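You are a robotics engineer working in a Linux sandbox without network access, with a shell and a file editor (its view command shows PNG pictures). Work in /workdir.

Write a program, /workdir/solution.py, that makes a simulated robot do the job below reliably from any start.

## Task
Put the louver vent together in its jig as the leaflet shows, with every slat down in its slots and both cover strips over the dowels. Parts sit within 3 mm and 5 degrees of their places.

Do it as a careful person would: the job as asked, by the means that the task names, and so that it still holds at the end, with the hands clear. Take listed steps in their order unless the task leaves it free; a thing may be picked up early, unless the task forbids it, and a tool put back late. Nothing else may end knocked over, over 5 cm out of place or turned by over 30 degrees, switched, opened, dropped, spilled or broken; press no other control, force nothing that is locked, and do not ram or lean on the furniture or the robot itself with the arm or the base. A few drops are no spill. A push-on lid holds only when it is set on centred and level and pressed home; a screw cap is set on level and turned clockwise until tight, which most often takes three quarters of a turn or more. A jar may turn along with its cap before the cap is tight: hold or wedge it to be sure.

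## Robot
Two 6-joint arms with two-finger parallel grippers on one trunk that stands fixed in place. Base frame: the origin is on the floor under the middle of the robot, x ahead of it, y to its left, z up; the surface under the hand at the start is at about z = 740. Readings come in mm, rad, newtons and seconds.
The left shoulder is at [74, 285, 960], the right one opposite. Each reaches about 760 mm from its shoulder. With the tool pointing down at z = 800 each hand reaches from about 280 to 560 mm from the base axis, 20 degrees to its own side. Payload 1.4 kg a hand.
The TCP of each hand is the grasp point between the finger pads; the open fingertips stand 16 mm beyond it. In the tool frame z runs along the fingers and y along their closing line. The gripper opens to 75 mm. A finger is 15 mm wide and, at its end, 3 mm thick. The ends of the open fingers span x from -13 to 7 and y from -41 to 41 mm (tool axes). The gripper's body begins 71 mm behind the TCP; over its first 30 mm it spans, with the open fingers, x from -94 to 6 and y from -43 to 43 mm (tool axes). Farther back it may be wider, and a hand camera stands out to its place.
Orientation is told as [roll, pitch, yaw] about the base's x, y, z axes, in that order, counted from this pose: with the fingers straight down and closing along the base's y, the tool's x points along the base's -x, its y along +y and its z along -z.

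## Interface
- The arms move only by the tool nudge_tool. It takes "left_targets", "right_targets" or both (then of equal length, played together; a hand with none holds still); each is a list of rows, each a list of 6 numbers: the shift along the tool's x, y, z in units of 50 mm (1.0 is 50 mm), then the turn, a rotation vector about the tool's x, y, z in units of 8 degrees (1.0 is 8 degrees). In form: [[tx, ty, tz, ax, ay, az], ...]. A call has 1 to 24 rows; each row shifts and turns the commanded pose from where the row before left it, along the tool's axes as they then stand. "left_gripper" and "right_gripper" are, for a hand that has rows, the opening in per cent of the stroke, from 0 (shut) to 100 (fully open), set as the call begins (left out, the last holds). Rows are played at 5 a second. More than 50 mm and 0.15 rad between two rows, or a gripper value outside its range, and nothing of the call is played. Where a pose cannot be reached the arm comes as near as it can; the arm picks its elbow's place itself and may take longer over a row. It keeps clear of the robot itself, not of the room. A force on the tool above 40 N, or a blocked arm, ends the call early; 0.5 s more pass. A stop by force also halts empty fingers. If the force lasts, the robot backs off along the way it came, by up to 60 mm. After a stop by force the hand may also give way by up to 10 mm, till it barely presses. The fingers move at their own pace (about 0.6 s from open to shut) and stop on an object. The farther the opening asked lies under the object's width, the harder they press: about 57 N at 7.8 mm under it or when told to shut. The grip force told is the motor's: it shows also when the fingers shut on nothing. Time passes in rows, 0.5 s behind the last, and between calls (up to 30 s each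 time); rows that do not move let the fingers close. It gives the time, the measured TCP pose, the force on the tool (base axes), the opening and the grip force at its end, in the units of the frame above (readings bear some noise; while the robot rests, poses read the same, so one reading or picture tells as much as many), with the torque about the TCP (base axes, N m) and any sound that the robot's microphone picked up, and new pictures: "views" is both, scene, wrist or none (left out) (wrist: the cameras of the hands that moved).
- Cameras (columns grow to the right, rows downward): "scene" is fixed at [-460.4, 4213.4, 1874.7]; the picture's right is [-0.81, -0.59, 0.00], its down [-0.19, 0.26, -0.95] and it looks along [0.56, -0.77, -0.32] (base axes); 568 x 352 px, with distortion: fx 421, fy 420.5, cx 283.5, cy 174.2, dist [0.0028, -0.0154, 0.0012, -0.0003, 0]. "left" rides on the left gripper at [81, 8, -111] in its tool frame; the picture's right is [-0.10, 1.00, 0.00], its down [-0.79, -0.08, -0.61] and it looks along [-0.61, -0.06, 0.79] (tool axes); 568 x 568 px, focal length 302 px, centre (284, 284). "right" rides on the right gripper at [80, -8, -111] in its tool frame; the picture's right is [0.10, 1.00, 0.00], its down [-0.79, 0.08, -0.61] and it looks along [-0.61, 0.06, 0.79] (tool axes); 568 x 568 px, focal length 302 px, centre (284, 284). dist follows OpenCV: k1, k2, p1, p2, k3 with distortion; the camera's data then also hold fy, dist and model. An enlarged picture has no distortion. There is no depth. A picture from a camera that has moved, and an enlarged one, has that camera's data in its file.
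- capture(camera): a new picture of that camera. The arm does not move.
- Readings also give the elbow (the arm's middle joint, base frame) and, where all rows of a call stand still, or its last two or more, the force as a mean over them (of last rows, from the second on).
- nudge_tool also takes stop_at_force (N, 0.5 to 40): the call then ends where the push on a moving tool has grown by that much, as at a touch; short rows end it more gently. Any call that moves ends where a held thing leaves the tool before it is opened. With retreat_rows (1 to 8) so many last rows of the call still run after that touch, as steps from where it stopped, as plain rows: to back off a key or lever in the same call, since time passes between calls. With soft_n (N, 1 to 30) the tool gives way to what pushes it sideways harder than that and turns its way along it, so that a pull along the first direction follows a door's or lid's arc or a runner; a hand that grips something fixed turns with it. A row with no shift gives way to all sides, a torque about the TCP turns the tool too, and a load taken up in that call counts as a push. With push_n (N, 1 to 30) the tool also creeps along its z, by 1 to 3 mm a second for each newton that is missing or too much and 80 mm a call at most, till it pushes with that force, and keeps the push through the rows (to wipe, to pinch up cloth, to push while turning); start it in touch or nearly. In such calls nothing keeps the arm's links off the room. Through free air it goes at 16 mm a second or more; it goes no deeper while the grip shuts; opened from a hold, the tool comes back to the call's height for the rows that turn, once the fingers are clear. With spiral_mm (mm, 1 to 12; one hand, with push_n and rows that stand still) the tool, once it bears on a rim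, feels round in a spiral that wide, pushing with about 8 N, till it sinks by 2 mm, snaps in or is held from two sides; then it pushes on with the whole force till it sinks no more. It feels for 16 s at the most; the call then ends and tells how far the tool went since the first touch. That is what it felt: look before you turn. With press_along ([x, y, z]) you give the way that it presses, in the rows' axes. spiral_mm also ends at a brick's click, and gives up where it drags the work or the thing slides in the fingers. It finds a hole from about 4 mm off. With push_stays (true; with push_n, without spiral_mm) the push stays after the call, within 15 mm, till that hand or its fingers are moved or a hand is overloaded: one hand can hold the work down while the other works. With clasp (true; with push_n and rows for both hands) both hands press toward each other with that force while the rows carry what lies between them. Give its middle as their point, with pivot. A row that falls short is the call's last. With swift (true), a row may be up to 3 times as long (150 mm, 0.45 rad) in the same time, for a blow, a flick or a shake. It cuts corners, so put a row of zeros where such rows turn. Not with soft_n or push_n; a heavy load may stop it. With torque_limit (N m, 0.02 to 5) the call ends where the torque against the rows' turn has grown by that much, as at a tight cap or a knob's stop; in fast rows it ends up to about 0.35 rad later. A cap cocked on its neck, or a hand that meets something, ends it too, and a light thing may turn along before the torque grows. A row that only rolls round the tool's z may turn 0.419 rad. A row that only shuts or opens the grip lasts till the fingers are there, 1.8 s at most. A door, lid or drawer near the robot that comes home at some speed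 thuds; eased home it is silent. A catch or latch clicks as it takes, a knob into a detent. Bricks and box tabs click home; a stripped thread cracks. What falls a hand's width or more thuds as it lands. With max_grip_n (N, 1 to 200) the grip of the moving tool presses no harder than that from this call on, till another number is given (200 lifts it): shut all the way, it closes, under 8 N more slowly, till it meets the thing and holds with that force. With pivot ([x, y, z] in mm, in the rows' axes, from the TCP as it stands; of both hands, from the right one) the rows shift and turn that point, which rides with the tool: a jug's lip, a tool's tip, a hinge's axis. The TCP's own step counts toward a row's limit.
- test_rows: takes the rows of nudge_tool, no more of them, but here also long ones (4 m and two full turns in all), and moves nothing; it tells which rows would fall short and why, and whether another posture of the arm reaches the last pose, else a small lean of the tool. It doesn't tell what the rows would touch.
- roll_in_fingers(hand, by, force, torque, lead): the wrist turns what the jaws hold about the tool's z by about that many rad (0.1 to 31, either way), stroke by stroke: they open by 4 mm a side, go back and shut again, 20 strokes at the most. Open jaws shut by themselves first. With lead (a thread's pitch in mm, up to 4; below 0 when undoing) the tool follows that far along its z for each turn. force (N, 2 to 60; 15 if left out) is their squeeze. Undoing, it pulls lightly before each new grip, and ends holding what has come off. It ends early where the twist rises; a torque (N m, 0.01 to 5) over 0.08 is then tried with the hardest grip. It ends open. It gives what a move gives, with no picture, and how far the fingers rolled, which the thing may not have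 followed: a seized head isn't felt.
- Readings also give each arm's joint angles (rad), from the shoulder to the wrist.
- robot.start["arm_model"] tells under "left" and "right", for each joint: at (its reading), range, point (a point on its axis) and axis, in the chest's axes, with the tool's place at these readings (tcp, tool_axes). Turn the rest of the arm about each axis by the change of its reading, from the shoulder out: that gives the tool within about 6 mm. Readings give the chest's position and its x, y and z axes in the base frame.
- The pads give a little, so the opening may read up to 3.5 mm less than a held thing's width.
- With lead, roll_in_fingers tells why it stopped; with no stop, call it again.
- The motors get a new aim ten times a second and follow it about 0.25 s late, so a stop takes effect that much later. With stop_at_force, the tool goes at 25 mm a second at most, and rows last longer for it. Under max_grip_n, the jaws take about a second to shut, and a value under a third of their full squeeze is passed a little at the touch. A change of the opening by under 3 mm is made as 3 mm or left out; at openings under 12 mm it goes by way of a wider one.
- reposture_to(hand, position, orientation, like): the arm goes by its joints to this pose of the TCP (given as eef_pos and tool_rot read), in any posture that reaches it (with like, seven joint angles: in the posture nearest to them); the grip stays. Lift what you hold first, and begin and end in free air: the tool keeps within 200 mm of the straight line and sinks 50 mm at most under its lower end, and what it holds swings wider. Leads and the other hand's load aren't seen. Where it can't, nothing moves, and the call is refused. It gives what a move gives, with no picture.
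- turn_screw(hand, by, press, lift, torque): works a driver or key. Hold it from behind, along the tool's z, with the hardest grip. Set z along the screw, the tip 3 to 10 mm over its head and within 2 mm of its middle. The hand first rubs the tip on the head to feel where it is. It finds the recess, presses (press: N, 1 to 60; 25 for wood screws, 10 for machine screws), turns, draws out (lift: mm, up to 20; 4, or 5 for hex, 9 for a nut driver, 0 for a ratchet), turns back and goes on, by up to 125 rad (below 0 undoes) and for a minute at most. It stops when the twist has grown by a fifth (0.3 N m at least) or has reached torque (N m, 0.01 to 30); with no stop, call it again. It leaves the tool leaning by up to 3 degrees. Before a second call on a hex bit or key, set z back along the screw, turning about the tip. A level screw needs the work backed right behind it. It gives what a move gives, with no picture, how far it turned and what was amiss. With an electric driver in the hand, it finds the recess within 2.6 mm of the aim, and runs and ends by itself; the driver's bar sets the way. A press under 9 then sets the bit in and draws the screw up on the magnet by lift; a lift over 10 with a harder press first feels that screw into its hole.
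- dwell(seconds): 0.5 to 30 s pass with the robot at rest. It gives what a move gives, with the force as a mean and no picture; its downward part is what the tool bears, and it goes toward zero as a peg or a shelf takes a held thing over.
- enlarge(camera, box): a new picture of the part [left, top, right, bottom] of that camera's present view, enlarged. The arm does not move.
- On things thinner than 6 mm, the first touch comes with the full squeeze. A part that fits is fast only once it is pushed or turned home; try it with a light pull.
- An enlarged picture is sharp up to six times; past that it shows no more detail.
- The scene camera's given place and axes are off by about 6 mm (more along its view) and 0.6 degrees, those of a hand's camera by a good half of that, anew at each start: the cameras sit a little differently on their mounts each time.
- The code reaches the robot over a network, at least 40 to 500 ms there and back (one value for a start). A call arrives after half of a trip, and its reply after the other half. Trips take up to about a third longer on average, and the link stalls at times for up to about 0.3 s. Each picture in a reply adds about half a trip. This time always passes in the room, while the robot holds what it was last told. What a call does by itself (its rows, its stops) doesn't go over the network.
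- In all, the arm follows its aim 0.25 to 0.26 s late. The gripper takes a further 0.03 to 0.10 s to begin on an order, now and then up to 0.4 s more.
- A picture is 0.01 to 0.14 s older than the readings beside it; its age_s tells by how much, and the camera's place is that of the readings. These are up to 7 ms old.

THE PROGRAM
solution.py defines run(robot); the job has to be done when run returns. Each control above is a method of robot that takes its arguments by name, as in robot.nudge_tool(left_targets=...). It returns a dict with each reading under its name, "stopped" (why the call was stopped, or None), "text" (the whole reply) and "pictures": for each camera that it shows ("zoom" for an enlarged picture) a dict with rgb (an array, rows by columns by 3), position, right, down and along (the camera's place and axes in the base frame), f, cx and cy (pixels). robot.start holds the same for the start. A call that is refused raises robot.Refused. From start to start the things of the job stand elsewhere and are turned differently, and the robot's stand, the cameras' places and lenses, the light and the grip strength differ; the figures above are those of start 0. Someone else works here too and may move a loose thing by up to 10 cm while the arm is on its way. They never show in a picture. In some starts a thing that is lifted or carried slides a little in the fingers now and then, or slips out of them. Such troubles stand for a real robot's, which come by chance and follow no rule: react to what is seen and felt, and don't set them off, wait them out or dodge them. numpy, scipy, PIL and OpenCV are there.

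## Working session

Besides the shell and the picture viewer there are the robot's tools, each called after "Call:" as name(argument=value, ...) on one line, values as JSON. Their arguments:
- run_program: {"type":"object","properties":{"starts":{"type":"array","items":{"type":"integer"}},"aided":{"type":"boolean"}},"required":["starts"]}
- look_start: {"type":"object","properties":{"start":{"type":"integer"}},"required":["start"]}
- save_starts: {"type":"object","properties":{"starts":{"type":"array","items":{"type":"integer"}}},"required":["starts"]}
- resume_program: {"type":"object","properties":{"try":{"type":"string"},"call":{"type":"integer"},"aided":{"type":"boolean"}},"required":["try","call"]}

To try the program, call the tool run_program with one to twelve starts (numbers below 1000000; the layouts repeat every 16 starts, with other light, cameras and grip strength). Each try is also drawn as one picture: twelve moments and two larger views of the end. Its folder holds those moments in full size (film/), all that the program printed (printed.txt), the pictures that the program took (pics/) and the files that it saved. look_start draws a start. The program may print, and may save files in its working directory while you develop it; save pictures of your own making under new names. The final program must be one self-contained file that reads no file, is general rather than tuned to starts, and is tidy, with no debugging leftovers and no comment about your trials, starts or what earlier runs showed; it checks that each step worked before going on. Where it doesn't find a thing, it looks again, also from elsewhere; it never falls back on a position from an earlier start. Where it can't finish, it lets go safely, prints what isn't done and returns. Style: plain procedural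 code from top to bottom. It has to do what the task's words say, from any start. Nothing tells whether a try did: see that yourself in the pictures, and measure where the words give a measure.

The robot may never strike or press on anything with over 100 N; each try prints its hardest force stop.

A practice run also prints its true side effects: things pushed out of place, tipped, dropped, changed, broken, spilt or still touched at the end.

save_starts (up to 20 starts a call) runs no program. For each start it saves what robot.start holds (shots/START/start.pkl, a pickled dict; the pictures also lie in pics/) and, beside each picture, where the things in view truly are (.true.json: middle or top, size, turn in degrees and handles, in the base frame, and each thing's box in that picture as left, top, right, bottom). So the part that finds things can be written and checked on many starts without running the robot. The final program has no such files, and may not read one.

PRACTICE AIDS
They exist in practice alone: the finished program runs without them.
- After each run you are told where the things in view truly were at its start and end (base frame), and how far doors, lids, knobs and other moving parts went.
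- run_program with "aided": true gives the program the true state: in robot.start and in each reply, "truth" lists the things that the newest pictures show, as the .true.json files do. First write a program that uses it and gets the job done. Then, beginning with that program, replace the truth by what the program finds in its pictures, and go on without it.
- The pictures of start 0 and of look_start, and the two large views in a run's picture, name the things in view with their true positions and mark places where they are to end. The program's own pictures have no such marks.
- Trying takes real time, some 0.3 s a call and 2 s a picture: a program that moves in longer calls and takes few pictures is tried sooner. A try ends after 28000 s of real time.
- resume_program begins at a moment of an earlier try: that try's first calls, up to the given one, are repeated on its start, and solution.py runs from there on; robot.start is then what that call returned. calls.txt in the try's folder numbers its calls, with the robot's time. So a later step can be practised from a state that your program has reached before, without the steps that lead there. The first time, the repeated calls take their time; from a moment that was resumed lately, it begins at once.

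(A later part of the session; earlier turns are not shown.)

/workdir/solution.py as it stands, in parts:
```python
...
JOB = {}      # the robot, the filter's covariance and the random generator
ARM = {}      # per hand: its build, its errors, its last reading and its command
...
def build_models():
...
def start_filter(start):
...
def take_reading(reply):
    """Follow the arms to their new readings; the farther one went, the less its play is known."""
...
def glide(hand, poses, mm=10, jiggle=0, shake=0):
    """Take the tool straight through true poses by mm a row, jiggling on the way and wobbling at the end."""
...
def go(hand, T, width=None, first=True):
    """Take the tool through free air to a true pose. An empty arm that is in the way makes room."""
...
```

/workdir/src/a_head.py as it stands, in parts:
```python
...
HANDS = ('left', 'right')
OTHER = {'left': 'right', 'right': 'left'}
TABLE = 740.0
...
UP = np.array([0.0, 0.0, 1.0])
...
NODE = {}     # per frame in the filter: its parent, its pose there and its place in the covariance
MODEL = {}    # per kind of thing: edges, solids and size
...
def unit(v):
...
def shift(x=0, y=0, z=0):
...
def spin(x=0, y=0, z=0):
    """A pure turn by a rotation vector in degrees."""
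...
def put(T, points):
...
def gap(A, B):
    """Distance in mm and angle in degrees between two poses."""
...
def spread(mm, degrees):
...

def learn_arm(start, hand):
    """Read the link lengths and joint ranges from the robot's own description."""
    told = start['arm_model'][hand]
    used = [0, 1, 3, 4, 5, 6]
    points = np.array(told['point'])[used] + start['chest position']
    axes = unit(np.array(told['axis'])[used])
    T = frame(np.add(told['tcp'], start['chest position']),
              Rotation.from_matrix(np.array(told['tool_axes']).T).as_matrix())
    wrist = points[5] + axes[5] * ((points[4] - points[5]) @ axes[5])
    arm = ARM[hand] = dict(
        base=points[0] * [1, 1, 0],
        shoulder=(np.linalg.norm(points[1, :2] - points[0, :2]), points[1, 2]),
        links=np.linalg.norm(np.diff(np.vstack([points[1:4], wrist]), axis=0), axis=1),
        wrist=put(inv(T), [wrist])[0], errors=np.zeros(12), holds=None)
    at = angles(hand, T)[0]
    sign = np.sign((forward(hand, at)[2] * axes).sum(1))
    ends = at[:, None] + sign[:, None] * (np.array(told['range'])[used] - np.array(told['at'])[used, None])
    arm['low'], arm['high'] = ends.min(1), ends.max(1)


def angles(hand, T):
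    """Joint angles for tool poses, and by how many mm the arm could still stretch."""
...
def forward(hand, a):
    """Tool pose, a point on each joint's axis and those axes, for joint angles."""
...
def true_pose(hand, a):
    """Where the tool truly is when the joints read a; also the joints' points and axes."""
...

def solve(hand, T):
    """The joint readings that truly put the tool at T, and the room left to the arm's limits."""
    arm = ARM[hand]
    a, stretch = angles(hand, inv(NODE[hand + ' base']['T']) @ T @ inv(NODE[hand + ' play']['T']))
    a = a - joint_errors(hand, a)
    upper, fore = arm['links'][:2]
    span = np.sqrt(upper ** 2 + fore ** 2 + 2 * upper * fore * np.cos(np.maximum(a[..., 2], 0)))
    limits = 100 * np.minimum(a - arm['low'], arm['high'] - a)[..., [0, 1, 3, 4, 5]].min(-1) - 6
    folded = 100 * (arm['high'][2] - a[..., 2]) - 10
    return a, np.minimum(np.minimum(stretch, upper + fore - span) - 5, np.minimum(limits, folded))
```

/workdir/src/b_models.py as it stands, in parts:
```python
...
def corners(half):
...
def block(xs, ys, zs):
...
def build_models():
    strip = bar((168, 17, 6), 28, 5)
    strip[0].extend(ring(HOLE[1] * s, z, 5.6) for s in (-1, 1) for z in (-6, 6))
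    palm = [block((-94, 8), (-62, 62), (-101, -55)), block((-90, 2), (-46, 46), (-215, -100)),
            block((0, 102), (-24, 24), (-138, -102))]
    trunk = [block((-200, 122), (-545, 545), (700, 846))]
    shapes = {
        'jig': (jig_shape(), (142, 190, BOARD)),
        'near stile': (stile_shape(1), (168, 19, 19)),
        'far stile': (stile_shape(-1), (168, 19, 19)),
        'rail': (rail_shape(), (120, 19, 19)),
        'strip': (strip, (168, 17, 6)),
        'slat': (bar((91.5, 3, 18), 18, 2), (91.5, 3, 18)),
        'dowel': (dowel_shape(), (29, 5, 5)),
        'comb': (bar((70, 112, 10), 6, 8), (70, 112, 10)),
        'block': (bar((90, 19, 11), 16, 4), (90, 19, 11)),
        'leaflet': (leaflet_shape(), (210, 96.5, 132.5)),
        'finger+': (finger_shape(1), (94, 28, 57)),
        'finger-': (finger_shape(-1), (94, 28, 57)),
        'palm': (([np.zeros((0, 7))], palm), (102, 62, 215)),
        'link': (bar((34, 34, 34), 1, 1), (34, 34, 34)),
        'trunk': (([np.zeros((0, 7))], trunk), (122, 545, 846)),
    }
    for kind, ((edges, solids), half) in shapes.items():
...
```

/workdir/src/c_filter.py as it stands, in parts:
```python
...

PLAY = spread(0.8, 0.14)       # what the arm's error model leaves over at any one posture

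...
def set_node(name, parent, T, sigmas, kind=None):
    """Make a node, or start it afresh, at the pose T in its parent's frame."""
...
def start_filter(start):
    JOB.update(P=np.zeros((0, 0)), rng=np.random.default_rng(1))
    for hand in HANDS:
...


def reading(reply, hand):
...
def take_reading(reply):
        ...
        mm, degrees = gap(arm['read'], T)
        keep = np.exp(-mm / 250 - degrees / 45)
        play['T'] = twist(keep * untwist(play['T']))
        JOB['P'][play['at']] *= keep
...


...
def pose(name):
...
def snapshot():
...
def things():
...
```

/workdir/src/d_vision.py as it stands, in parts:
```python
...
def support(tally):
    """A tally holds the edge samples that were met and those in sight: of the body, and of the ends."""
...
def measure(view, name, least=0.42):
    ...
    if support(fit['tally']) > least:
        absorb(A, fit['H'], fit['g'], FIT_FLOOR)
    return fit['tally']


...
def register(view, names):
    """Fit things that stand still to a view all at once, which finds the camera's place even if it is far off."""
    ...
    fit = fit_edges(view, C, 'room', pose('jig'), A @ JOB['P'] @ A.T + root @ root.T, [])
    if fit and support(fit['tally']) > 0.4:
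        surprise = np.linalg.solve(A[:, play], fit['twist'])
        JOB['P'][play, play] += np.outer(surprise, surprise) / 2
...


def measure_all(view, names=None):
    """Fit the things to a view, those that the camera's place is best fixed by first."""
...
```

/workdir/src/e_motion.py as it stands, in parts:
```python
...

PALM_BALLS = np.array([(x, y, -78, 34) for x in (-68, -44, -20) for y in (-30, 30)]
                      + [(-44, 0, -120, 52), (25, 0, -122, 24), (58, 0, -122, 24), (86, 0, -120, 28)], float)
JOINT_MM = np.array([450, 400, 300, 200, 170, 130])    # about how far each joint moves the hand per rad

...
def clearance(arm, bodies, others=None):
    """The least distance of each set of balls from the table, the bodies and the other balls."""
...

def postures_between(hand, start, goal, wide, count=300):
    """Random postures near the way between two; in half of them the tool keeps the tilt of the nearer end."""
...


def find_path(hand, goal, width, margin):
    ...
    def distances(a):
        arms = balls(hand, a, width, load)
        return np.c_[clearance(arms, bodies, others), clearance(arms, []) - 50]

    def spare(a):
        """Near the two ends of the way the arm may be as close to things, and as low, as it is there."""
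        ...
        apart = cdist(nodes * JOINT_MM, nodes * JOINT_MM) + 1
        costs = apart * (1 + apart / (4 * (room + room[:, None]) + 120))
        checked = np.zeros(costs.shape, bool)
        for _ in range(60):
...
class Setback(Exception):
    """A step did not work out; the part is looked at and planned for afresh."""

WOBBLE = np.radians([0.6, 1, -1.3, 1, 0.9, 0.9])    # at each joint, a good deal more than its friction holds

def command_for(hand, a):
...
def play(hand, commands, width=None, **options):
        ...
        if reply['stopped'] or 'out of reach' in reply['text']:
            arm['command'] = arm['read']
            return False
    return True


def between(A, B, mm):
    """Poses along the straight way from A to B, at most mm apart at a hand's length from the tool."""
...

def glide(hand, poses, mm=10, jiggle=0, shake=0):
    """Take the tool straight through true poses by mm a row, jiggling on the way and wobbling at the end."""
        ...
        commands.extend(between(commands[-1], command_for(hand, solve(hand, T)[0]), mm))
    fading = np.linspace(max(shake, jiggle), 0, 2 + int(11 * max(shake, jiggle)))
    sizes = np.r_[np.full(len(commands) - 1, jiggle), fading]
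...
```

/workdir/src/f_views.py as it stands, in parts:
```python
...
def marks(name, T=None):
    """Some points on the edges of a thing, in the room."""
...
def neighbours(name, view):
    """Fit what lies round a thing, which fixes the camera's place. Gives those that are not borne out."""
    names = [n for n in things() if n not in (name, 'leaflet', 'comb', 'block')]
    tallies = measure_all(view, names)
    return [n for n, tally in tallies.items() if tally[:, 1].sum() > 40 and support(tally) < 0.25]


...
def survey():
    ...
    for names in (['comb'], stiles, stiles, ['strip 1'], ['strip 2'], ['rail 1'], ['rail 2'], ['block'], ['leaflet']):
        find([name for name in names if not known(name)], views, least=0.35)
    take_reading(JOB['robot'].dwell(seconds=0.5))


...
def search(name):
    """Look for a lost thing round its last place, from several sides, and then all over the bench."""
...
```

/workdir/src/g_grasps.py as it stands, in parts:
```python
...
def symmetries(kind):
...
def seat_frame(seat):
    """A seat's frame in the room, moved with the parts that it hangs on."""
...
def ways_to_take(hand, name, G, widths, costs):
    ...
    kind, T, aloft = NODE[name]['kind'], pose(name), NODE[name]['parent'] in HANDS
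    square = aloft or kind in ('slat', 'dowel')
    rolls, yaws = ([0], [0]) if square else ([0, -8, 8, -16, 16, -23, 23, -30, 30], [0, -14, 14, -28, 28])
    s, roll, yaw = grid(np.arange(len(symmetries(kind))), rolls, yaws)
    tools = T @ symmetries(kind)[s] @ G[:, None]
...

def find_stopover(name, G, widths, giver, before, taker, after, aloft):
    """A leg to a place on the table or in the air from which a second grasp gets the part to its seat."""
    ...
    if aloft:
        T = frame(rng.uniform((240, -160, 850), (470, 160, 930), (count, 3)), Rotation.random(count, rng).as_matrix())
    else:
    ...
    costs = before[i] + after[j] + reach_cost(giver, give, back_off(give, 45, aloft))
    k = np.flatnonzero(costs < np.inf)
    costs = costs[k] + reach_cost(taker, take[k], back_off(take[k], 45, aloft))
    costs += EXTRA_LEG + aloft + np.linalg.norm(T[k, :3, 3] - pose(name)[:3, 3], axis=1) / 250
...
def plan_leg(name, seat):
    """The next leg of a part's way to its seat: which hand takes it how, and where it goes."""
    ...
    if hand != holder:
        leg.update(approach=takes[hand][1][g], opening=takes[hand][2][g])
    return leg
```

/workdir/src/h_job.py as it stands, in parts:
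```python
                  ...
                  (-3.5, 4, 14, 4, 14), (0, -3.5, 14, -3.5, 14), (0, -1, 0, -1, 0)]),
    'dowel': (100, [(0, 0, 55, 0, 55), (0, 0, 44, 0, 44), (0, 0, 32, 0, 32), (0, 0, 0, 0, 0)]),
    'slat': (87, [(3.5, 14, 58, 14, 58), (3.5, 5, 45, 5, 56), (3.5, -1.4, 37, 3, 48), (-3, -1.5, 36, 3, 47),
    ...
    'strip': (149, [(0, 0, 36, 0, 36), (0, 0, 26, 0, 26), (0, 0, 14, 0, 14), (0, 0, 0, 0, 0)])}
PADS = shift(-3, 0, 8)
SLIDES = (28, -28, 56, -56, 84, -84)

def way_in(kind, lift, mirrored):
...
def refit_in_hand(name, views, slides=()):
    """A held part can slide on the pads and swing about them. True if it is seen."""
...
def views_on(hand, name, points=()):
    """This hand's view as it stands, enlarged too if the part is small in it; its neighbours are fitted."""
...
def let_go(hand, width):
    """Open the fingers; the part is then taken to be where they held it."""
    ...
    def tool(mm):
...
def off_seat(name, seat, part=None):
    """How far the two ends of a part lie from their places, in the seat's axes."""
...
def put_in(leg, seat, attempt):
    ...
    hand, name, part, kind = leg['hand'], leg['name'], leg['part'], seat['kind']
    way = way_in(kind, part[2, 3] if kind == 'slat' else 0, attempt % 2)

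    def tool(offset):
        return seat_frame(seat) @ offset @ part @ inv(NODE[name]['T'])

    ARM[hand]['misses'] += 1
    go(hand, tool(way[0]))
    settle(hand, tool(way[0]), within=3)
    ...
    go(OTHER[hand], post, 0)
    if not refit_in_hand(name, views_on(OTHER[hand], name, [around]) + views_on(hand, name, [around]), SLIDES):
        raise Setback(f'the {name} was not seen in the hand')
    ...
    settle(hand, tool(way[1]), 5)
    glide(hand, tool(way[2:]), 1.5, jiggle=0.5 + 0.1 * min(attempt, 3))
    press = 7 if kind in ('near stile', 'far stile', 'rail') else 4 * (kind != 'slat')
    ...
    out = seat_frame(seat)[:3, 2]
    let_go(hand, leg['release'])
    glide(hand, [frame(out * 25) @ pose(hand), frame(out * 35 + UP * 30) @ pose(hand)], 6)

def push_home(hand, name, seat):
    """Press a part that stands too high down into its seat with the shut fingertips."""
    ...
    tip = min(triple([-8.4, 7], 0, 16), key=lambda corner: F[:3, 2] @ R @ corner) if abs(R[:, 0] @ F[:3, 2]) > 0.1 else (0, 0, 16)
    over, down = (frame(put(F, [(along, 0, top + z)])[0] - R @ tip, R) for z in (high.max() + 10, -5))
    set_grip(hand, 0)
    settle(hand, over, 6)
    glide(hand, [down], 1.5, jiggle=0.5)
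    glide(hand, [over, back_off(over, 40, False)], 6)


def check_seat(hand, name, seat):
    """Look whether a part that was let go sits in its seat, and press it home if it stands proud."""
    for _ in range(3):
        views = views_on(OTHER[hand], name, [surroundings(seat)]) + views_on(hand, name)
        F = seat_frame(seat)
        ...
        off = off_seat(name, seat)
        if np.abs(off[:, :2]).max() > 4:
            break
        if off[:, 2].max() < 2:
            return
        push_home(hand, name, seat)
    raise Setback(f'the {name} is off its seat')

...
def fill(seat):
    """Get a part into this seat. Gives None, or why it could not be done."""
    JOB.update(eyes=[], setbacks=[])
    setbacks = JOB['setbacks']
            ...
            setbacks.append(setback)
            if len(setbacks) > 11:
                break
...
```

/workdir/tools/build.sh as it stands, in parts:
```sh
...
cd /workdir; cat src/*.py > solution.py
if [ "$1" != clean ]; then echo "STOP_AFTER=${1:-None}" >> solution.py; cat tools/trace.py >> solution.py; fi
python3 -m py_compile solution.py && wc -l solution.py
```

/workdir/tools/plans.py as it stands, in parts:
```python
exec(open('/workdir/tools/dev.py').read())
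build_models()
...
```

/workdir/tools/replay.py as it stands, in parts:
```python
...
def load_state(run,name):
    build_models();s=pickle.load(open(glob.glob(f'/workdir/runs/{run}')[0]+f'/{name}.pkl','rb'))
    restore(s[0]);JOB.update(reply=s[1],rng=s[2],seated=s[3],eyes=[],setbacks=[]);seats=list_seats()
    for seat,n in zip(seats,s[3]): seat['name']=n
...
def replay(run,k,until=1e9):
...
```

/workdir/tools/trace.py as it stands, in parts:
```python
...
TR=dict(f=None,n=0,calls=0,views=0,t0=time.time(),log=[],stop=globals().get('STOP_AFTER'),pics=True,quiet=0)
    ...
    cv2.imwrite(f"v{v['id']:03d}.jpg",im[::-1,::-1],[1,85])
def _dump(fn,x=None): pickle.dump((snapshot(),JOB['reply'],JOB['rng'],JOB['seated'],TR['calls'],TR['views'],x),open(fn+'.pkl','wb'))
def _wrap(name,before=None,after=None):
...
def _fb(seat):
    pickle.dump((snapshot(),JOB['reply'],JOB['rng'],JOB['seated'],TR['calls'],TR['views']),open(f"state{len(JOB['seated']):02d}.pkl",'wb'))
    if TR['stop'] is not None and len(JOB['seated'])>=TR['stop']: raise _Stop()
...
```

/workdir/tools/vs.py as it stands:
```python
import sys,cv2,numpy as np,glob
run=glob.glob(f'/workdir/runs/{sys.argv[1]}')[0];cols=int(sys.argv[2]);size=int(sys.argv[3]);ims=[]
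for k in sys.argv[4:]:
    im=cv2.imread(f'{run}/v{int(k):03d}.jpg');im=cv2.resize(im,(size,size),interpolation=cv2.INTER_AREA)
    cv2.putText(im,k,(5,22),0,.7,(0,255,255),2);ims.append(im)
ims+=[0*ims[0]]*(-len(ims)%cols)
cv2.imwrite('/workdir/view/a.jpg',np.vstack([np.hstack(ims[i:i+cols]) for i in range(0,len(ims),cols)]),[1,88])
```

```bash
cd /workdir && cat > /tmp/t1.py <<'EOF'
exec(open('/workdir/tools/dev.py').read());exec(open('/workdir/tools/replay.py').read())
from scipy.optimize import differential_evolution as de
load_state('011_start8','state00')
D=sum((pickle.load(open(f'runs/012_start{s}/out.pkl','rb')) for s in (14,8)),[])
T=[d[0] for d in D];bad=['body' in d[1] for d in D];w=[1]*len(T);h='right'
for yaw,roll,pitch,y,x,body in pickle.load(open('runs/013_start14/out.pkl','rb')):
    if body:
        for d in (1,-4.5): T.append(shift(x+d,y,772)@spin(y=roll)@spin(z=yaw)@spin(y=180+pitch)@shift(z=-16));bad.append(d<0);w.append(3)
T=np.array(T);bad=np.array(bad);w=np.array(w)
a=angles(h,T)[0];_,P,ax=forward(h,a);U=unit(P[:,2]-P[:,1])[:,None]
def cl(p):
    X,Z,col,up,x1,x2,y,z,r,cx,cz,cr,mx,mz,mr=p
    B=put(T,[(x1,y,z),(x1,-y,z),(x2,y,z),(x2,-y,z),(cx,0,cz),(mx,0,mz)]);r=np.array([r]*4+[cr,mr])
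    box=np.hypot(np.maximum(B[...,0]-X,0),np.maximum(B[...,2]-Z,0))-r
    c=np.hypot(np.hypot(B[...,0]-60,B[...,1]+300),np.maximum(B[...,2]-960,0))-r-col
    d=B-P[:,1:2];u=np.linalg.norm(d-U*np.clip((d*U).sum(-1,keepdims=True),0,264),axis=-1)-r-up
    return np.c_[box.min(1),c.min(1),u.min(1)]
def f(p): c=cl(p).min(1);return (w/(1+np.exp(np.clip(np.where(bad,-c,c)/2.5,-30,30)))).sum()
r=de(f,[(110,150),(820,880),(10,80),(10,80),(-94,-40),(-40,20),(0,50),(-110,-40),(20,70),(50,110),(-140,-90),(20,80),(-70,0),(-170,-90),(30,100)],maxiter=250,popsize=8,seed=1,tol=1e-4);p=r.x;c=cl(p)
print(p,r.fun,(bad&(c.min(1)>0)).sum(),(~bad&(c.min(1)<0)).sum(),(bad&(c.min(1)>5)).sum(),(bad&(c.min(1)>10)).sum(),[(c.argmin(1)[bad]==k).sum() for k in range(3)])
print(c.min(1)[1400::2].round())
EOF
python3 /tmp/t1.py
```

```text
[ 138.6   865.3    48.45   44.33  -86.89   -2.78    0.3   -63.78   64.68   88.52 -135.9    20.    -60.49 -128.02   37.28] 250.27373102969426 111 64 75 59 [np.int64(503), np.int64(15), np.int64(147)]
[-0. -0. -0. -0. -0. -0.  7.  3.  3.  3. -0.  3.  1.  1.  1.  5.  2.  5.  3.  3.  3.  1.  1.  1.  3.  3.  3.  3. -0. -0.  3.  3.  7.  3.  1.  1.  1.  2. -2.  2.  3.  3.  1.  1.  1.  3.  3.
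  3.]
```

```bash
cd /workdir && sed -i '/^r=de/,$d' /tmp/t1.py && cat >> /tmp/t1.py <<'EOF'
p=[138.6,865.3,48.45,44.33,-86.89,-2.78,0.3,-63.78,64.68,88.52,-135.9,20.,-60.49,-128.02,37.28];c=cl(p)
import re
for i in np.flatnonzero(bad&(c.min(1)>10))[:16]: print(np.degrees(a[i]).round(),c[i].round(),T[i,:3,3].round(),put(T[i],[(86,0,-120)])[0].round(),re.search(r'short by ([\d.]+ mm and [\d.]+)',D[i][1])[1],'no clear' in D[i][1])
EOF
python3 /tmp/t1.py
```

```text
[-39. -85. 118.  73. -21.  72.] [15. 76. 67.] [ 179. -425.  853.] [ 253. -331.  940.] 34.0 mm and 0.262 True
[  9. -70. 121.  71.  34.  78.] [30. 67. 83.] [ 198. -147.  858.] [ 260. -134.  992.] 8.0 mm and 0.052 True
[  13. -108.  155.    8.  -17.   61.] [13. 84. 78.] [ 288. -261.  812.] [ 180. -175.  865.] 5.0 mm and 0.052 True
[ 19. -94. 130.  64.  -2. -43.] [14. 33. 28.] [ 194. -293.  845.] [ 175. -356.  977.] 11.0 mm and 0.07 True
[ 19. -83. 141.  31.   1.  80.] [ 13.  72. 100.] [ 216. -197.  769.] [ 173. -125.  891.] 7.0 mm and 0.035 True
[ 16. -75. 119.  76.  16. 101.] [23. 55. 57.] [ 192. -170.  845.] [ 260. -101.  956.] 20.0 mm and 0.14 True
[ 31. -90. 123.  67.   8.  71.] [17. 84. 73.] [ 182. -154.  861.] [ 143. -101.  993.] 23.0 mm and 0.07 True
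[ 19. -38. 103.  84.  23. -89.] [ 25.  65. 114.] [ 173. -236.  770.] [ 274. -335.  812.] 36.0 mm and 0.262 True
[-41. -90. 122.  70.  13. -94.] [10. 86. 76.] [ 196. -426.  850.] [ 142. -526.  944.] 8.0 mm and 0.035 True
[ 23. -62. 107.  90.  12.  21.] [22. 62. 45.] [ 157. -206.  879.] [ 184. -187. 1023.] 18.0 mm and 0.052 True
[ -4. -78. 145.  26. -27. -82.] [10. 57. 93.] [ 208. -425.  783.] [ 202. -446.  929.] 18.0 mm and 0.105 True
[ 22. -58. 112.  80.  -2.  98.] [16. 73. 87.] [ 178. -211.  802.] [228. -94. 877.] 31.0 mm and 0.192 True
[  43. -102.  138.   29.   17.  -40.] [12. 78. 75.] [ 217. -123.  833.] [ 203. -256.  896.] 7.0 mm and 0.035 True
[ 57. -72. 124.  36. -17. -23.] [15. 80. 72.] [ 235. -149.  782.] [ 188. -217.  904.] 8.0 mm and 0.052 True
[ -9. -57. 122.  61.  22.  30.] [12. 46. 57.] [ 183. -237.  796.] [ 197. -243.  943.] 23.0 mm and 0.105 True
[ 60. -86. 130.  47. -33. -43.] [11. 90. 72.] [ 255. -195.  854.] [ 209. -242.  986.] 5.0 mm and 0.052 True
```

```bash
cd /workdir && cat src/*.py > solution.py && cat >> solution.py <<'EOF'
import pickle
def run(robot):
    JOB.update(robot=robot, seated=[]);build_models();start_filter(robot.start);out=[]
    go('left',shift(330,450,950)@spin(y=180));hand='right'
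    for R in (spin(y=180),spin(z=60)@spin(y=150),spin(x=30)@spin(y=180)):
        tip=lambda x,y,z:shift(353+x,40+y,756+z)@R@shift(z=-16)
        go(hand,tip(0,0,70),0)
        for d in ((0,0,15),(0,0,-10),(0,0,-25),(0,0,-45),(20,0,-45),(-20,0,-45),(0,20,-45),(0,-20,-45),(0,0,-25),(0,0,60)):
            glide(hand,[tip(*d)],6,shake=1);take_reading(robot.dwell(seconds=1));out.append((ARM[hand]['command'],JOB['reply']))
    pickle.dump(out,open('out.pkl','wb'))
EOF
```

```text
(no output)
```

Call:
run_program(starts=[14], aided=true)

```text
start 14: the program ran to its end; ended at 205 s after 68 calls; force stops 0; side effects: none; picture: runs/014_start14/film.png
truly, at the start (base frame, mm): slotted stile middle [361.0, 310.0, 759.0], turned -4.0 degrees; short rail middle [458.0, -300.0, 759.0], turned -91.0 degrees; cover strip middle [377.0, 443.0, 746.0], turned -1.0 degrees; slotted stile middle [390.0, 379.0, 759.0], turned -1.0 degrees; short rail middle [635.0, -261.0, 759.0], turned -118.0 degrees; cover strip middle [421.0, 541.0, 746.0], turned -167.0 degrees; louver slat middle [200.0, -233.0, 766.0], turned 178.0 degrees; louver slat middle [228.0, -235.0, 766.0], turned 176.0 degrees; louver slat middle [256.0, -237.0, 766.0], turned 176.0 degrees; louver slat middle [284.0, -239.0, 766.0], turned 178.0 degrees; louver slat middle [312.0, -241.0, 766.0], turned 178.0 degrees; louver slat middle [340.0, -243.0, 766.0], turned 176.0 degrees; louver slat middle [368.0, -245.0, 766.0], turned 178.0 degrees; louver slat middle [396.0, -247.0, 766.0], turned 178.0 degrees; dowel middle [235.0, -383.0, 774.0], turned -93.0 degrees; dowel middle [280.0, -385.0, 774.0], turned -93.0 degrees
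truly, at the end (base frame, mm): slotted stile middle [361.0, 310.0, 759.0], turned -4.0 degrees; short rail middle [458.0, -300.0, 759.0], turned -91.0 degrees; cover strip middle [377.0, 443.0, 746.0], turned -1.0 degrees; slotted stile middle [390.0, 379.0, 759.0], turned -1.0 degrees; short rail middle [635.0, -261.0, 759.0], turned -118.0 degrees; cover strip middle [421.0, 541.0, 746.0], turned -167.0 degrees; louver slat middle [200.0, -233.0, 766.0], turned 178.0 degrees; louver slat middle [228.0, -235.0, 766.0], turned 176.0 degrees; louver slat middle [256.0, -237.0, 766.0], turned 176.0 degrees; louver slat middle [284.0, -239.0, 766.0], turned 178.0 degrees; louver slat middle [312.0, -241.0, 766.0], turned 178.0 degrees; louver slat middle [340.0, -243.0, 766.0], turned 176.0 degrees; louver slat middle [368.0, -245.0, 766.0], turned 178.0 degrees; louver slat middle [396.0, -247.0, 766.0], turned 178.0 degrees; slat comb middle [298.0, -240.0, 750.0], turned -94.0 degrees; louver leaflet middle [706.0, 112.0, 873.0], turned -101.0 degrees
```

```bash
cd /workdir && cat > /tmp/t1.py <<'EOF'
exec(open('/workdir/tools/dev.py').read());exec(open('/workdir/tools/replay.py').read())
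load_state('011_start8','state00');h='right';D=[]
for c,q in pickle.load(open('runs/014_start14/out.pkl','rb')):
    T=reading(q,h);a=angles(h,T)[0];_,P,ax=forward(h,a)
    F=np.array(q[h+'_wrist_force']);M=np.array(q[h+'_ft_torque'])
    tau=((np.cross((T[:3,3]-P)/1000,F)+M)*ax).sum(1);D.append(np.r_[angles(h,c)[0]-a,tau])
    if len(D)%10 in(1,2,3,4): print((put(c,[(0,0,16)])-put(T,[(0,0,16)]))[0].round(1),put(T,[(0,0,16)])[0].round(1),F,M)
d=np.array(D);print('K',np.array([np.polyfit(d[:,i],d[:,6+i],1) for i in range(6)]).T,'r',np.array([np.corrcoef(d[:,i],d[:,6+i])[0,1] for i in range(6)]),'sd',np.degrees(d[:,:6].std(0)))
EOF
python3 /tmp/t1.py
```

```text
[0.5 0.8 1.7] [352.5  39.2 769.3] [ 0.2 -0.2 -0.9] [ 0.02 -0.02  0.  ]
[ -1.6  -1.3 -11.8] [354.6  41.3 757.8] [ 0.4 -0.3  4.2] [-0.03 -0.02 -0.04]
[ -1.1  -1.7 -26. ] [354.1  41.7 757. ] [-1.  -1.8 10.2] [-0.06 -0.08  0.  ]
[ -0.8  -1.9 -44.8] [353.8  41.9 755.8] [-0.3 -1.8 16.4] [-0.08 -0.09 -0.02]
[-0.2 -0.1  1.1] [353.2  40.1 769.9] [ 0.6  0.1 -0.6] [0.03 0.03 0.01]
[ -1.4  -1.5 -17.9] [354.4  41.5 763.9] [-2.3 -3.4 10.2] [-0.08  0.08  0.  ]
[ -0.8  -2.3 -31.6] [353.8  42.3 762.6] [-4.6 -7.  19.8] [-0.12  0.08 -0.02]
[ -0.8  -2.3 -49.5] [353.8  42.3 760.5] [-10.  -11.9  32.4] [-0.22  0.19 -0.02]
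[-0.5  1.6  1.5] [353.5  38.4 769.5] [ 0.6  0.7 -0.1] [-0.01  0.02  0.03]
[  0.4  -0.6 -13. ] [352.6  40.6 759. ] [-1.3 -2.9  6.1] [ 0.   -0.06 -0.01]
[  0.2  -0.5 -27. ] [352.8  40.5 758. ] [-1.1 -5.4 12.4] [-0.05 -0.05 -0.06]
[  0.7  -0.5 -45.5] [352.3  40.5 756.5] [ -1.6 -10.6  20.4] [-0.09 -0.08 -0.05]
K [[-72.56 -81.1  -63.89  -9.04 -10.41 -10.39]
 [  0.14  -0.2   -0.11  -0.08  -0.03   0.09]] r [-0.98 -1.   -0.86 -0.96 -0.98 -0.91] sd [0.89 2.47 0.75 3.65 2.69 0.59]
```

```bash
cd /workdir && sed -n 36,80p runs/011_start3/trace.txt | grep -v "settle\|grip\| off " | cut -c1-160; python3 tools/vs.py 011_start3 4 400 19 20 21 29 30 31
```

```text
[109]   find ['far stile'] False [] v 29 31
[151]   find ['far stile'] False [] v 29 44
[151] SETBACK in search : the far stile was not found
[152]   search ['far stile']
[158]   find ['far stile'] False [] v 45 46
[161]   find ['far stile'] False [] v 45 47
[202]   find ['far stile'] False [] v 45 60
[202] SETBACK in search : the far stile was not found
[203]   search ['far stile']
[209]   find ['far stile'] False [] v 61 62
[212]   find ['far stile'] False [] v 61 63
[253]   find ['far stile'] True [('far stile', [619.0, 54.0, 775.0], -91)] v 61 76
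[253] LEG far stile left cost 10.4 tip [-45.1   0.    1.9] z [0.71, 0.0, -0.71] open 58 askew 14 lift 2.7 rel 54
[258]   refit far stile True v [78] moved [-3.6 -2.2  6.8  3.4 -0.7 -0.9] tally [117, 183, 0, 0]
[261]   refit far stile True v [79] moved [ 5.2  1.2 -4.2 -3.2 -0.8 -0.1] tally [141, 205, 36, 46]
[270]   refit far stile True v [80] moved [ 4.  -0.6  1.6  0.3 -2.  -0.7] tally [50, 84, 2, 7]
[271] LEG far stile left cost 4.4 tip [-49.    0.    2.1] z [0.68, 0.01, -0.73] lift 2.7 rel 54
[279]   refit far stile True v [81, 82] moved [-0.5 -0.6 -0.1 -0.4  0.1 -0.3] tally [103, 169, 24, 41] [51, 83, 3, 7]
[286]   refit far stile True v [83] moved [-0.8  0.1  0.1  0.2  0.2  0.1] tally [98, 156, 25, 34]
[293]   refit far stile True v [84, 86] moved [ 0.6  0.1 -0.4 -0.  -0.  -0.2] tally [114, 202, 32, 45] [75, 107, 0, 1]
[293] SEAT 1 near stile t=497 cpu=71
[294] LEG near stile left cost 0.1 tip [-0.7  0.  -1.5] z [0.21, 0.0, -0.98] open 58 askew 0 lift 0.0 rel 54
[298]   refit near stile True v [88] moved [-0.2 -5.  -0.2  0.1 -0.  -2.4] tally [72, 92, 9, 14]
[307]   refit near stile True v [89] moved [-0.8 -0.1 -1.9 -0.1  0.1 -0.2] tally [52, 88, 0, 0]
[308] LEG near stile left cost 0.0 tip [0.1 0.1 0.4] z [0.21, 0.0, -0.98] lift 0.0 rel 54
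[308]   park ['right']
[320]   refit near stile True v [91, 92] moved [-1.2 -0.2 -2.8 -0.4  0.1  0.1] tally [77, 122, 25, 36] [74, 92, 0, 0]
[328]   refit near stile True v [94] moved [-0.3  0.1  0.2  0.4  0.1 -0.1] tally [93, 126, 22, 33]
[335]   refit near stile True v [96, 97] moved [-0.2  0.1 -0.3  0.7  0.1 -0. ] tally [115, 153, 22, 33] [82, 105, 10, 14]
[335] SEAT 2 left rail t=592 cpu=72
[336] LEG rail 2 right cost 9.1 tip [-0.7  0.  -1.5] z [0.21, 0.0, -0.98] open 58 askew 0 stop [ 244.6 -113.   759. ] aloft False
[336]   park ['left']
```

View /workdir/view/a.jpg

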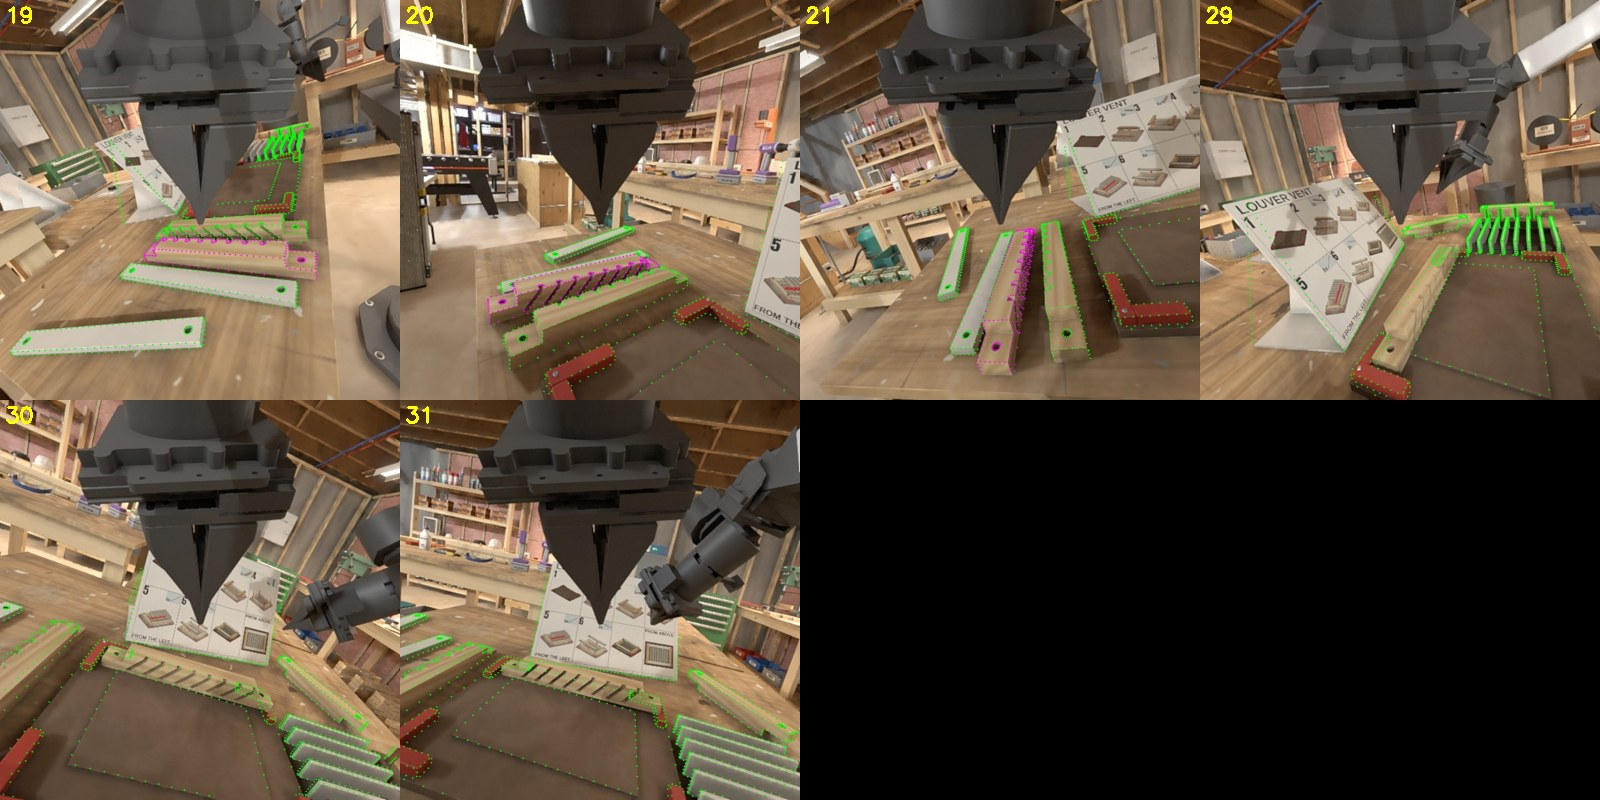

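```bash
cd /workdir && python3 - <<'EOF'
def edit(p,*pairs):
    s=open(p).read()
    for a,b in pairs:
        if isinstance(a,tuple):
            i=s.index(a[0]);j=s.index(a[1],i) if a[1] else len(s);s=s[:i]+b+s[j:]
        else:
            assert s.count(a)==1,(p,a,s.count(a));s=s.replace(a,b)
    open(p,'w').write(s)
import inspect
open('tools/ed.py','w').write('''def edit(p,*pairs):
    p='/workdir/'+p;s=open(p).read()
    for a,b in pairs:
        if isinstance(a,tuple):
            i=s.index(a[0]);j=s.index(a[1],i) if a[1] else len(s);s=s[:i]+b+s[j:]
        else:
            assert s.count(a)==1,(p,a,s.count(a));s=s.replace(a,b)
    open(p,'w').write(s)
''')
edit('src/a_head.py',
("def solve(hand, T):",'''def own_room(hand, a):
    """How far a hand stays from where the robot would stop it for its trunk or the arm's own shoulder."""
    T, points, _ = forward(hand, a)
    centres, radii = put(T, OWN_BALLS[:, :3]), OWN_BALLS[:, 3]
    trunk = np.hypot(np.maximum(centres[..., 0] - 137, 0), np.maximum(centres[..., 2] - 866, 0))
    out = centres - points[..., 1:2, :]
    upper = unit(points[..., 2:3, :] - points[..., 1:2, :])
    arm = np.linalg.norm(out - upper * np.maximum((out * upper).sum(-1, keepdims=True), 0), axis=-1) - 42
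    foot = np.linalg.norm(np.maximum(np.abs(centres - ARM[hand]['base']) - UP * 960, 0), axis=-1) - 56
    return (np.minimum(np.minimum(trunk, arm), foot) - radii).min(-1) - JOB['shyness']


def solve(hand, T):'''),
("    return a, np.minimum(np.minimum(stretch, upper + fore - span) - 5, np.minimum(limits, folded))",
 "    return a, np.min([stretch - 5, upper + fore - span - 5, limits, folded, own_room(hand, a) - 2], 0)"),
("def learn_arm(start",'''# Balls round the hand, as rows of centre and radius in the tool frame: palm, wrist, camera and fingers.
PALM_BALLS = np.array([(x, y, -78, 34) for x in (-68, -44, -20) for y in (-30, 30)]
                      + [(-44, 0, -120, 52), (25, 0, -122, 24), (58, 0, -122, 24), (86, 0, -120, 28)], float)
OWN_BALLS = np.vstack([PALM_BALLS[[0, 1, 4, 5, 6]], (86, 0, -124, 38), (-10, 0, -10, 38)])
STIFFNESS = np.array([80, 80, 80, 10, 10, 10])    # N m per rad


def learn_arm(start'''))
edit('src/b_models.py',
("trunk = [block((-200, 122), (-545, 545), (700, 846))]","trunk = [block((-200, 122), (-545, 545), (700, 846)), block((-70, 35), (-40, 40), (846, 1600))]"),
("(122, 545, 846)","(122, 545, 1600)"))
edit('src/c_filter.py',
("PLAY = spread(0.8, 0.14) ","PLAY = spread(1.2, 0.2)  "),
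("rng=np.random.default_rng(1))","rng=np.random.default_rng(1), shyness=0, bench=None)"),
("        keep = np.exp(-mm / 250 - degrees / 45)\n","        far = mm / 200 + degrees / 35\n        keep = np.exp(-far ** 2 / (far + 0.5))\n"))
edit('src/d_vision.py',
("    if fit and support(fit['tally']) > 0.4:\n","    if fit and fit['tally'][:, 1].sum() > 45 and support(fit['tally']) > 0.4:\n"),
("FIT_FLOOR)\n    return fit\n","FIT_FLOOR)\n"))
edit('src/e_motion.py',
(("PALM_BALLS = np","JOINT_MM"),""),
("def postures_between",'''def over_bench(points):
    """How far points lie inside the part of the bench on which the things were found."""
    return -(points[..., :2] @ JOB['bench'][:, :2].T + JOB['bench'][:, 2]).max(-1)


def postures_between'''),
("""        return np.c_[clearance(arms, bodies, others), clearance(arms, []) - 50]
""","""        above = over_bench((true_pose(hand, a)[0] @ load[1])[:, :3, 3]) if load else np.full(len(a), margin)
        return np.c_[clearance(arms, bodies, others), clearance(arms, []) - 50, own_room(hand, a) + margin - 5, above]
"""),
("""        costs = apart * (1 + apart / (4 * (room + room[:, None]) + 120))
""","""        height = np.maximum(true_pose(hand, nodes)[0][:, 2, 3] - TABLE - 100, 0)
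        costs = apart * (1 + apart / (4 * (room + room[:, None]) + 120) + (height + height[:, None]) / 300)
"""),
("""            arm['command'] = arm['read']
""","""            arm['command'] = arm['read']
            JOB['shyness'] += 3 * ("robot's body" in reply['text'])
"""),
(("def glide(","    fading = "),'''def glide(hand, poses, mm=10, jiggle=0, shake=0, push=(0, 0, 0)):
    """Take the tool straight through true poses by mm a row, jiggling on the way and wobbling at the end.

    With push, the joints are aimed so far beyond each pose that the pads press with that force there."""
    commands = [ARM[hand]['command']]
    for T in poses:
        a = solve(hand, T)[0]
        _, points, axes = forward(hand, a)
        torques = (np.cross((T @ PADS)[:3, 3] - points, push) * axes).sum(1) / 1000
        commands.extend(between(commands[-1], command_for(hand, a + torques / STIFFNESS), mm))
'''),
("WOBBLE = np","PADS = shift(-3, 0, 8)\nWOBBLE = np"))
edit('src/f_views.py',
("""    tallies = measure_all(view, names)
    return [n for n, tally in tallies.items() if tally[:, 1].sum() > 40 and support(tally) < 0.25]
""","""    register(view, [n for n in names if NODE[n]['kind'] != 'dowel' and NODE[n]['parent'] not in HANDS])
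    measure_all(view, names)
"""),
('''"""Fit what lies round a thing, which fixes the camera's place. Gives those that are not borne out."""''','''"""Fit what lies round a thing, which fixes the camera's place."""'''),
("""least=0.35)
""","""least=0.35)
    JOB['bench'] = ConvexHull(np.vstack([marks(name) for name in things()])[:, :2]).equations
"""))
edit('src/g_grasps.py',
(("    square = aloft or kind","    s, roll, yaw = grid"),"""    rolls, yaws = [0, -8, 8, -16, 16, -23, 23, -30, 30], [0, -14, 14, -28, 28]
    if aloft or kind in ('slat', 'dowel'):
        rolls, yaws = [0] if aloft or kind == 'dowel' else [0, -4, 4, -8, 8, -12, 12, -16, 16, -20, 20], [0]
"""),
("    k = np.flatnonzero(costs < np.inf)\n","""    outline = corners(MODEL[kind]['half'] * (not aloft))
    k = np.flatnonzero((costs < np.inf) & (over_bench(put(T, outline)).min(1) > (40 if aloft else -5)))
"""),
("(240, -160, 850), (470, 160, 930)","(240, -160, 850), (520, 160, 930)"))
edit('src/h_job.py',
("PADS = shift(-3, 0, 8)\n",""),
("(0, 0, 32, 0, 32)","(0, 0, 30, 0, 30)"),
("views_on(OTHER[hand], name, [around]) + views_on(hand, name, [around]), SLIDES","views_on(hand, name, [around]) + views_on(OTHER[hand], name, [around]), SLIDES"),
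("""    ARM[hand]['misses'] += 1
""","""    def work_to(offsets, forces):
        \"\"\"Go on along the way, and push harder while the part hangs back. Gives by how much it still does.\"\"\"
        glide(hand, tool(offsets), 1.5, 0.5, push=-out * weight)
        for newtons in (*forces, None):
            behind = off_seat(name, seat, offsets[-1] @ part)[:, 2].mean()
            if behind < 1.5 or not newtons:
                return behind
            glide(hand, [tool(shift(z=behind - 2) @ offsets[-1])], 2.5, 0.7, 1.3, -out * (newtons + weight))

    ARM[hand]['misses'] += 1
"""),
("""    way = way_in(kind, part[2, 3] if kind == 'slat' else 0, attempt % 2)
""","""    way = way_in(kind, part[2, 3] if kind == 'slat' else 0, attempt % 2)
    out, weight = seat_frame(seat)[:3, 2], 0
"""),
(("    glide(hand, tool(way[2:]), 1.5","    let_go(hand, leg['release'])"),"""    entered = work_to(way[2:-1], [2.5]) < 3.5
    if entered:
        weight = 2 * (kind not in ('slat', 'dowel'))
        behind = work_to(way[-1:], [3, 6, 10])
        glide(hand, [tool(shift(z=behind))], 3, 0.5, push=-out * weight)
        refit_in_hand(name, views_on(OTHER[hand], name, [around]))
    if not entered or off_seat(name, seat, part)[:, 2].max() > (8 if kind in ('slat', 'dowel', 'strip') else 4):
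        glide(hand, [tool(way[1]), tool(way[0])], 3, jiggle=0.6)
        raise Setback(f'the {name} did not go in')
"""),
("""    glide(hand, [down], 1.5, jiggle=0.5)
""","""    glide(hand, [down], 1.5, jiggle=0.5)
    glide(hand, [pose(hand)], 2.5, 0.5, 1, -F[:3, 2] * newtons)
"""),
("def push_home(hand, name, seat):","def push_home(hand, name, seat, newtons):"),
("(high.max() + 10, -5))","(high.max() + 10, -2))"),
("    for _ in range(3):\n        views = views_on(OTHER","    for newtons in (3, 7, 12, None):\n        views = views_on(OTHER"),
("""        if np.abs(off[:, :2]).max() > 4:
            break
        if off[:, 2].max() < 2:
            return
        push_home(hand, name, seat)
""","""        if np.abs(off[:, :2]).max() < 4 and off[:, 2].max() < 2:
            return
        if np.abs(off[:, :2]).max() > 4 or not newtons:
            break
        push_home(hand, name, seat, newtons)
"""),
("JOB.update(eyes=[], setbacks=[])","JOB.update(eyes=[], setbacks=[], shyness=0)"),
("if len(setbacks) > 11:","if len(setbacks) > 11 or sum('not found' in str(s) for s in setbacks) > 1:"))
edit('tools/trace.py',("TR['views'],x),","TR['views'],x,JOB['bench']),"),
("""pickle.dump((snapshot(),JOB['reply'],JOB['rng'],JOB['seated'],TR['calls'],TR['views']),open(f"state{len(JOB['seated']):02d}.pkl",'wb'))""","""_dump(f"state{len(JOB['seated']):02d}")"""))
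edit('tools/replay.py',("setbacks=[]);","setbacks=[],shyness=0);JOB['bench']=s[7] if len(s)>7 else ConvexHull(np.vstack([marks(n) for n in things()])[:,:2]).equations;"))
EOF
cat > tools/plans.py <<'EOF'
exec(open('/workdir/tools/dev.py').read());exec(open('/workdir/tools/replay.py').read())
def tell(leg):
    G=leg['grasp'];k=NODE[leg['name']]['kind'];z=G[:3,2]
    p=np.degrees(np.arctan2(-G[0,0] ,-G[0,2])) if k=='dowel' else np.degrees(np.arcsin(G[0,2]))
    o=f"{leg['hand'][0].upper()}{leg['cost']:.0f}"
    if k!='dowel': o+=f"({put(G,[(0,0,16)])[0,0]:.0f},{p:.0f})"
    if 'approach' in leg and k not in('dowel',):
        e=min(gap(leg['approach'],S@G)[1] for S in symmetries(k))
        if e>1:o+=f'~{e:.0f}'
    if 'stopover' not in leg and k not in('dowel',):
        e=leg['part'][2,3]
        if e>1.6 or (k!='slat' and e>.1):o+=f'^{e:.0f}'
    return o+('' if 'stopover' not in leg else 'air' if leg['aloft'] else 'tab')
for s in sys.argv[1:]:
    _,seats=load_state(s,'state00');done=[];out=[];t=time.time()
    for seat in seats:
        legs=[];spare=[n for n in things() if NODE[n]['kind']==seat['kind'] and n not in done]
        for n in sorted({spare[0],spare[-1]}):
            try: legs.append(plan_leg(n,seat))
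            except Setback: pass
        if not legs: out.append('NONE');n=spare[0]
        else: leg=min(legs,key=lambda l:l['cost']);n=leg['name'];out.append(tell(leg))
        done.append(n);seat['name']=n;set_node(n,'jig',seat['frame']@seat['fit'],np.zeros(6))
    print(s,pose('jig')[:2,3].round(),' '.join(out),round(time.time()-t))
EOF
python3 tools/plans.py 011_start8 011_start14 011_start1 011_start3
```

```text
011_start8 [355.  77.] L0(-1,0) L0(-1,12) R4(-16,45)^1 R2(-0,45) R4 R1 R0 R0 R0(-1,0) R0(-1,0) R0(-1,0) R0(-1,0) R0(-1,0) R0(-12,0) R1(-1,12) R8(-1,12)~8^26 L1(-1,12) L1(-1,12) 8
011_start14 [355.  69.] L0(-1,0) L0(-1,0) R4(-0,45)^1 R0(-1,0) R3 R1 R0 R0 R0(-1,0) R0(-1,0) R0(-1,0) R0(-1,0) R0(-1,0) R0(-12,0) R1(-12,0) R8(11,12)~8^26 L1(-23,12) L1(22,12) 7
011_start1 [367.  59.] L0(-1,12) L0(-1,0) R4(-0,45)^1 R0(-1,0) R3 R1 R0 R0 R0(-1,0) R0(-1,0) R0(-1,0) R0(-1,0) R0(-1,0) R0(-12,0) R1(-12,0) R8(11,0)~4^26 L1(-23,12) L1(-23,12) 7
011_start3 [517.  62.] L7(-23,45)^3 L0(-1,12) R14(-62,45)air R0(-1,12) R11air R3 R2 R0 R0(-1,24) R0(-12,12) R0(-1,12) R0(-1,12) R0(-1,12) R0(-12,0) R0(-1,12) R6(-1,0)^26 L9(-67,45)^3 L1(-23,12) 7
```

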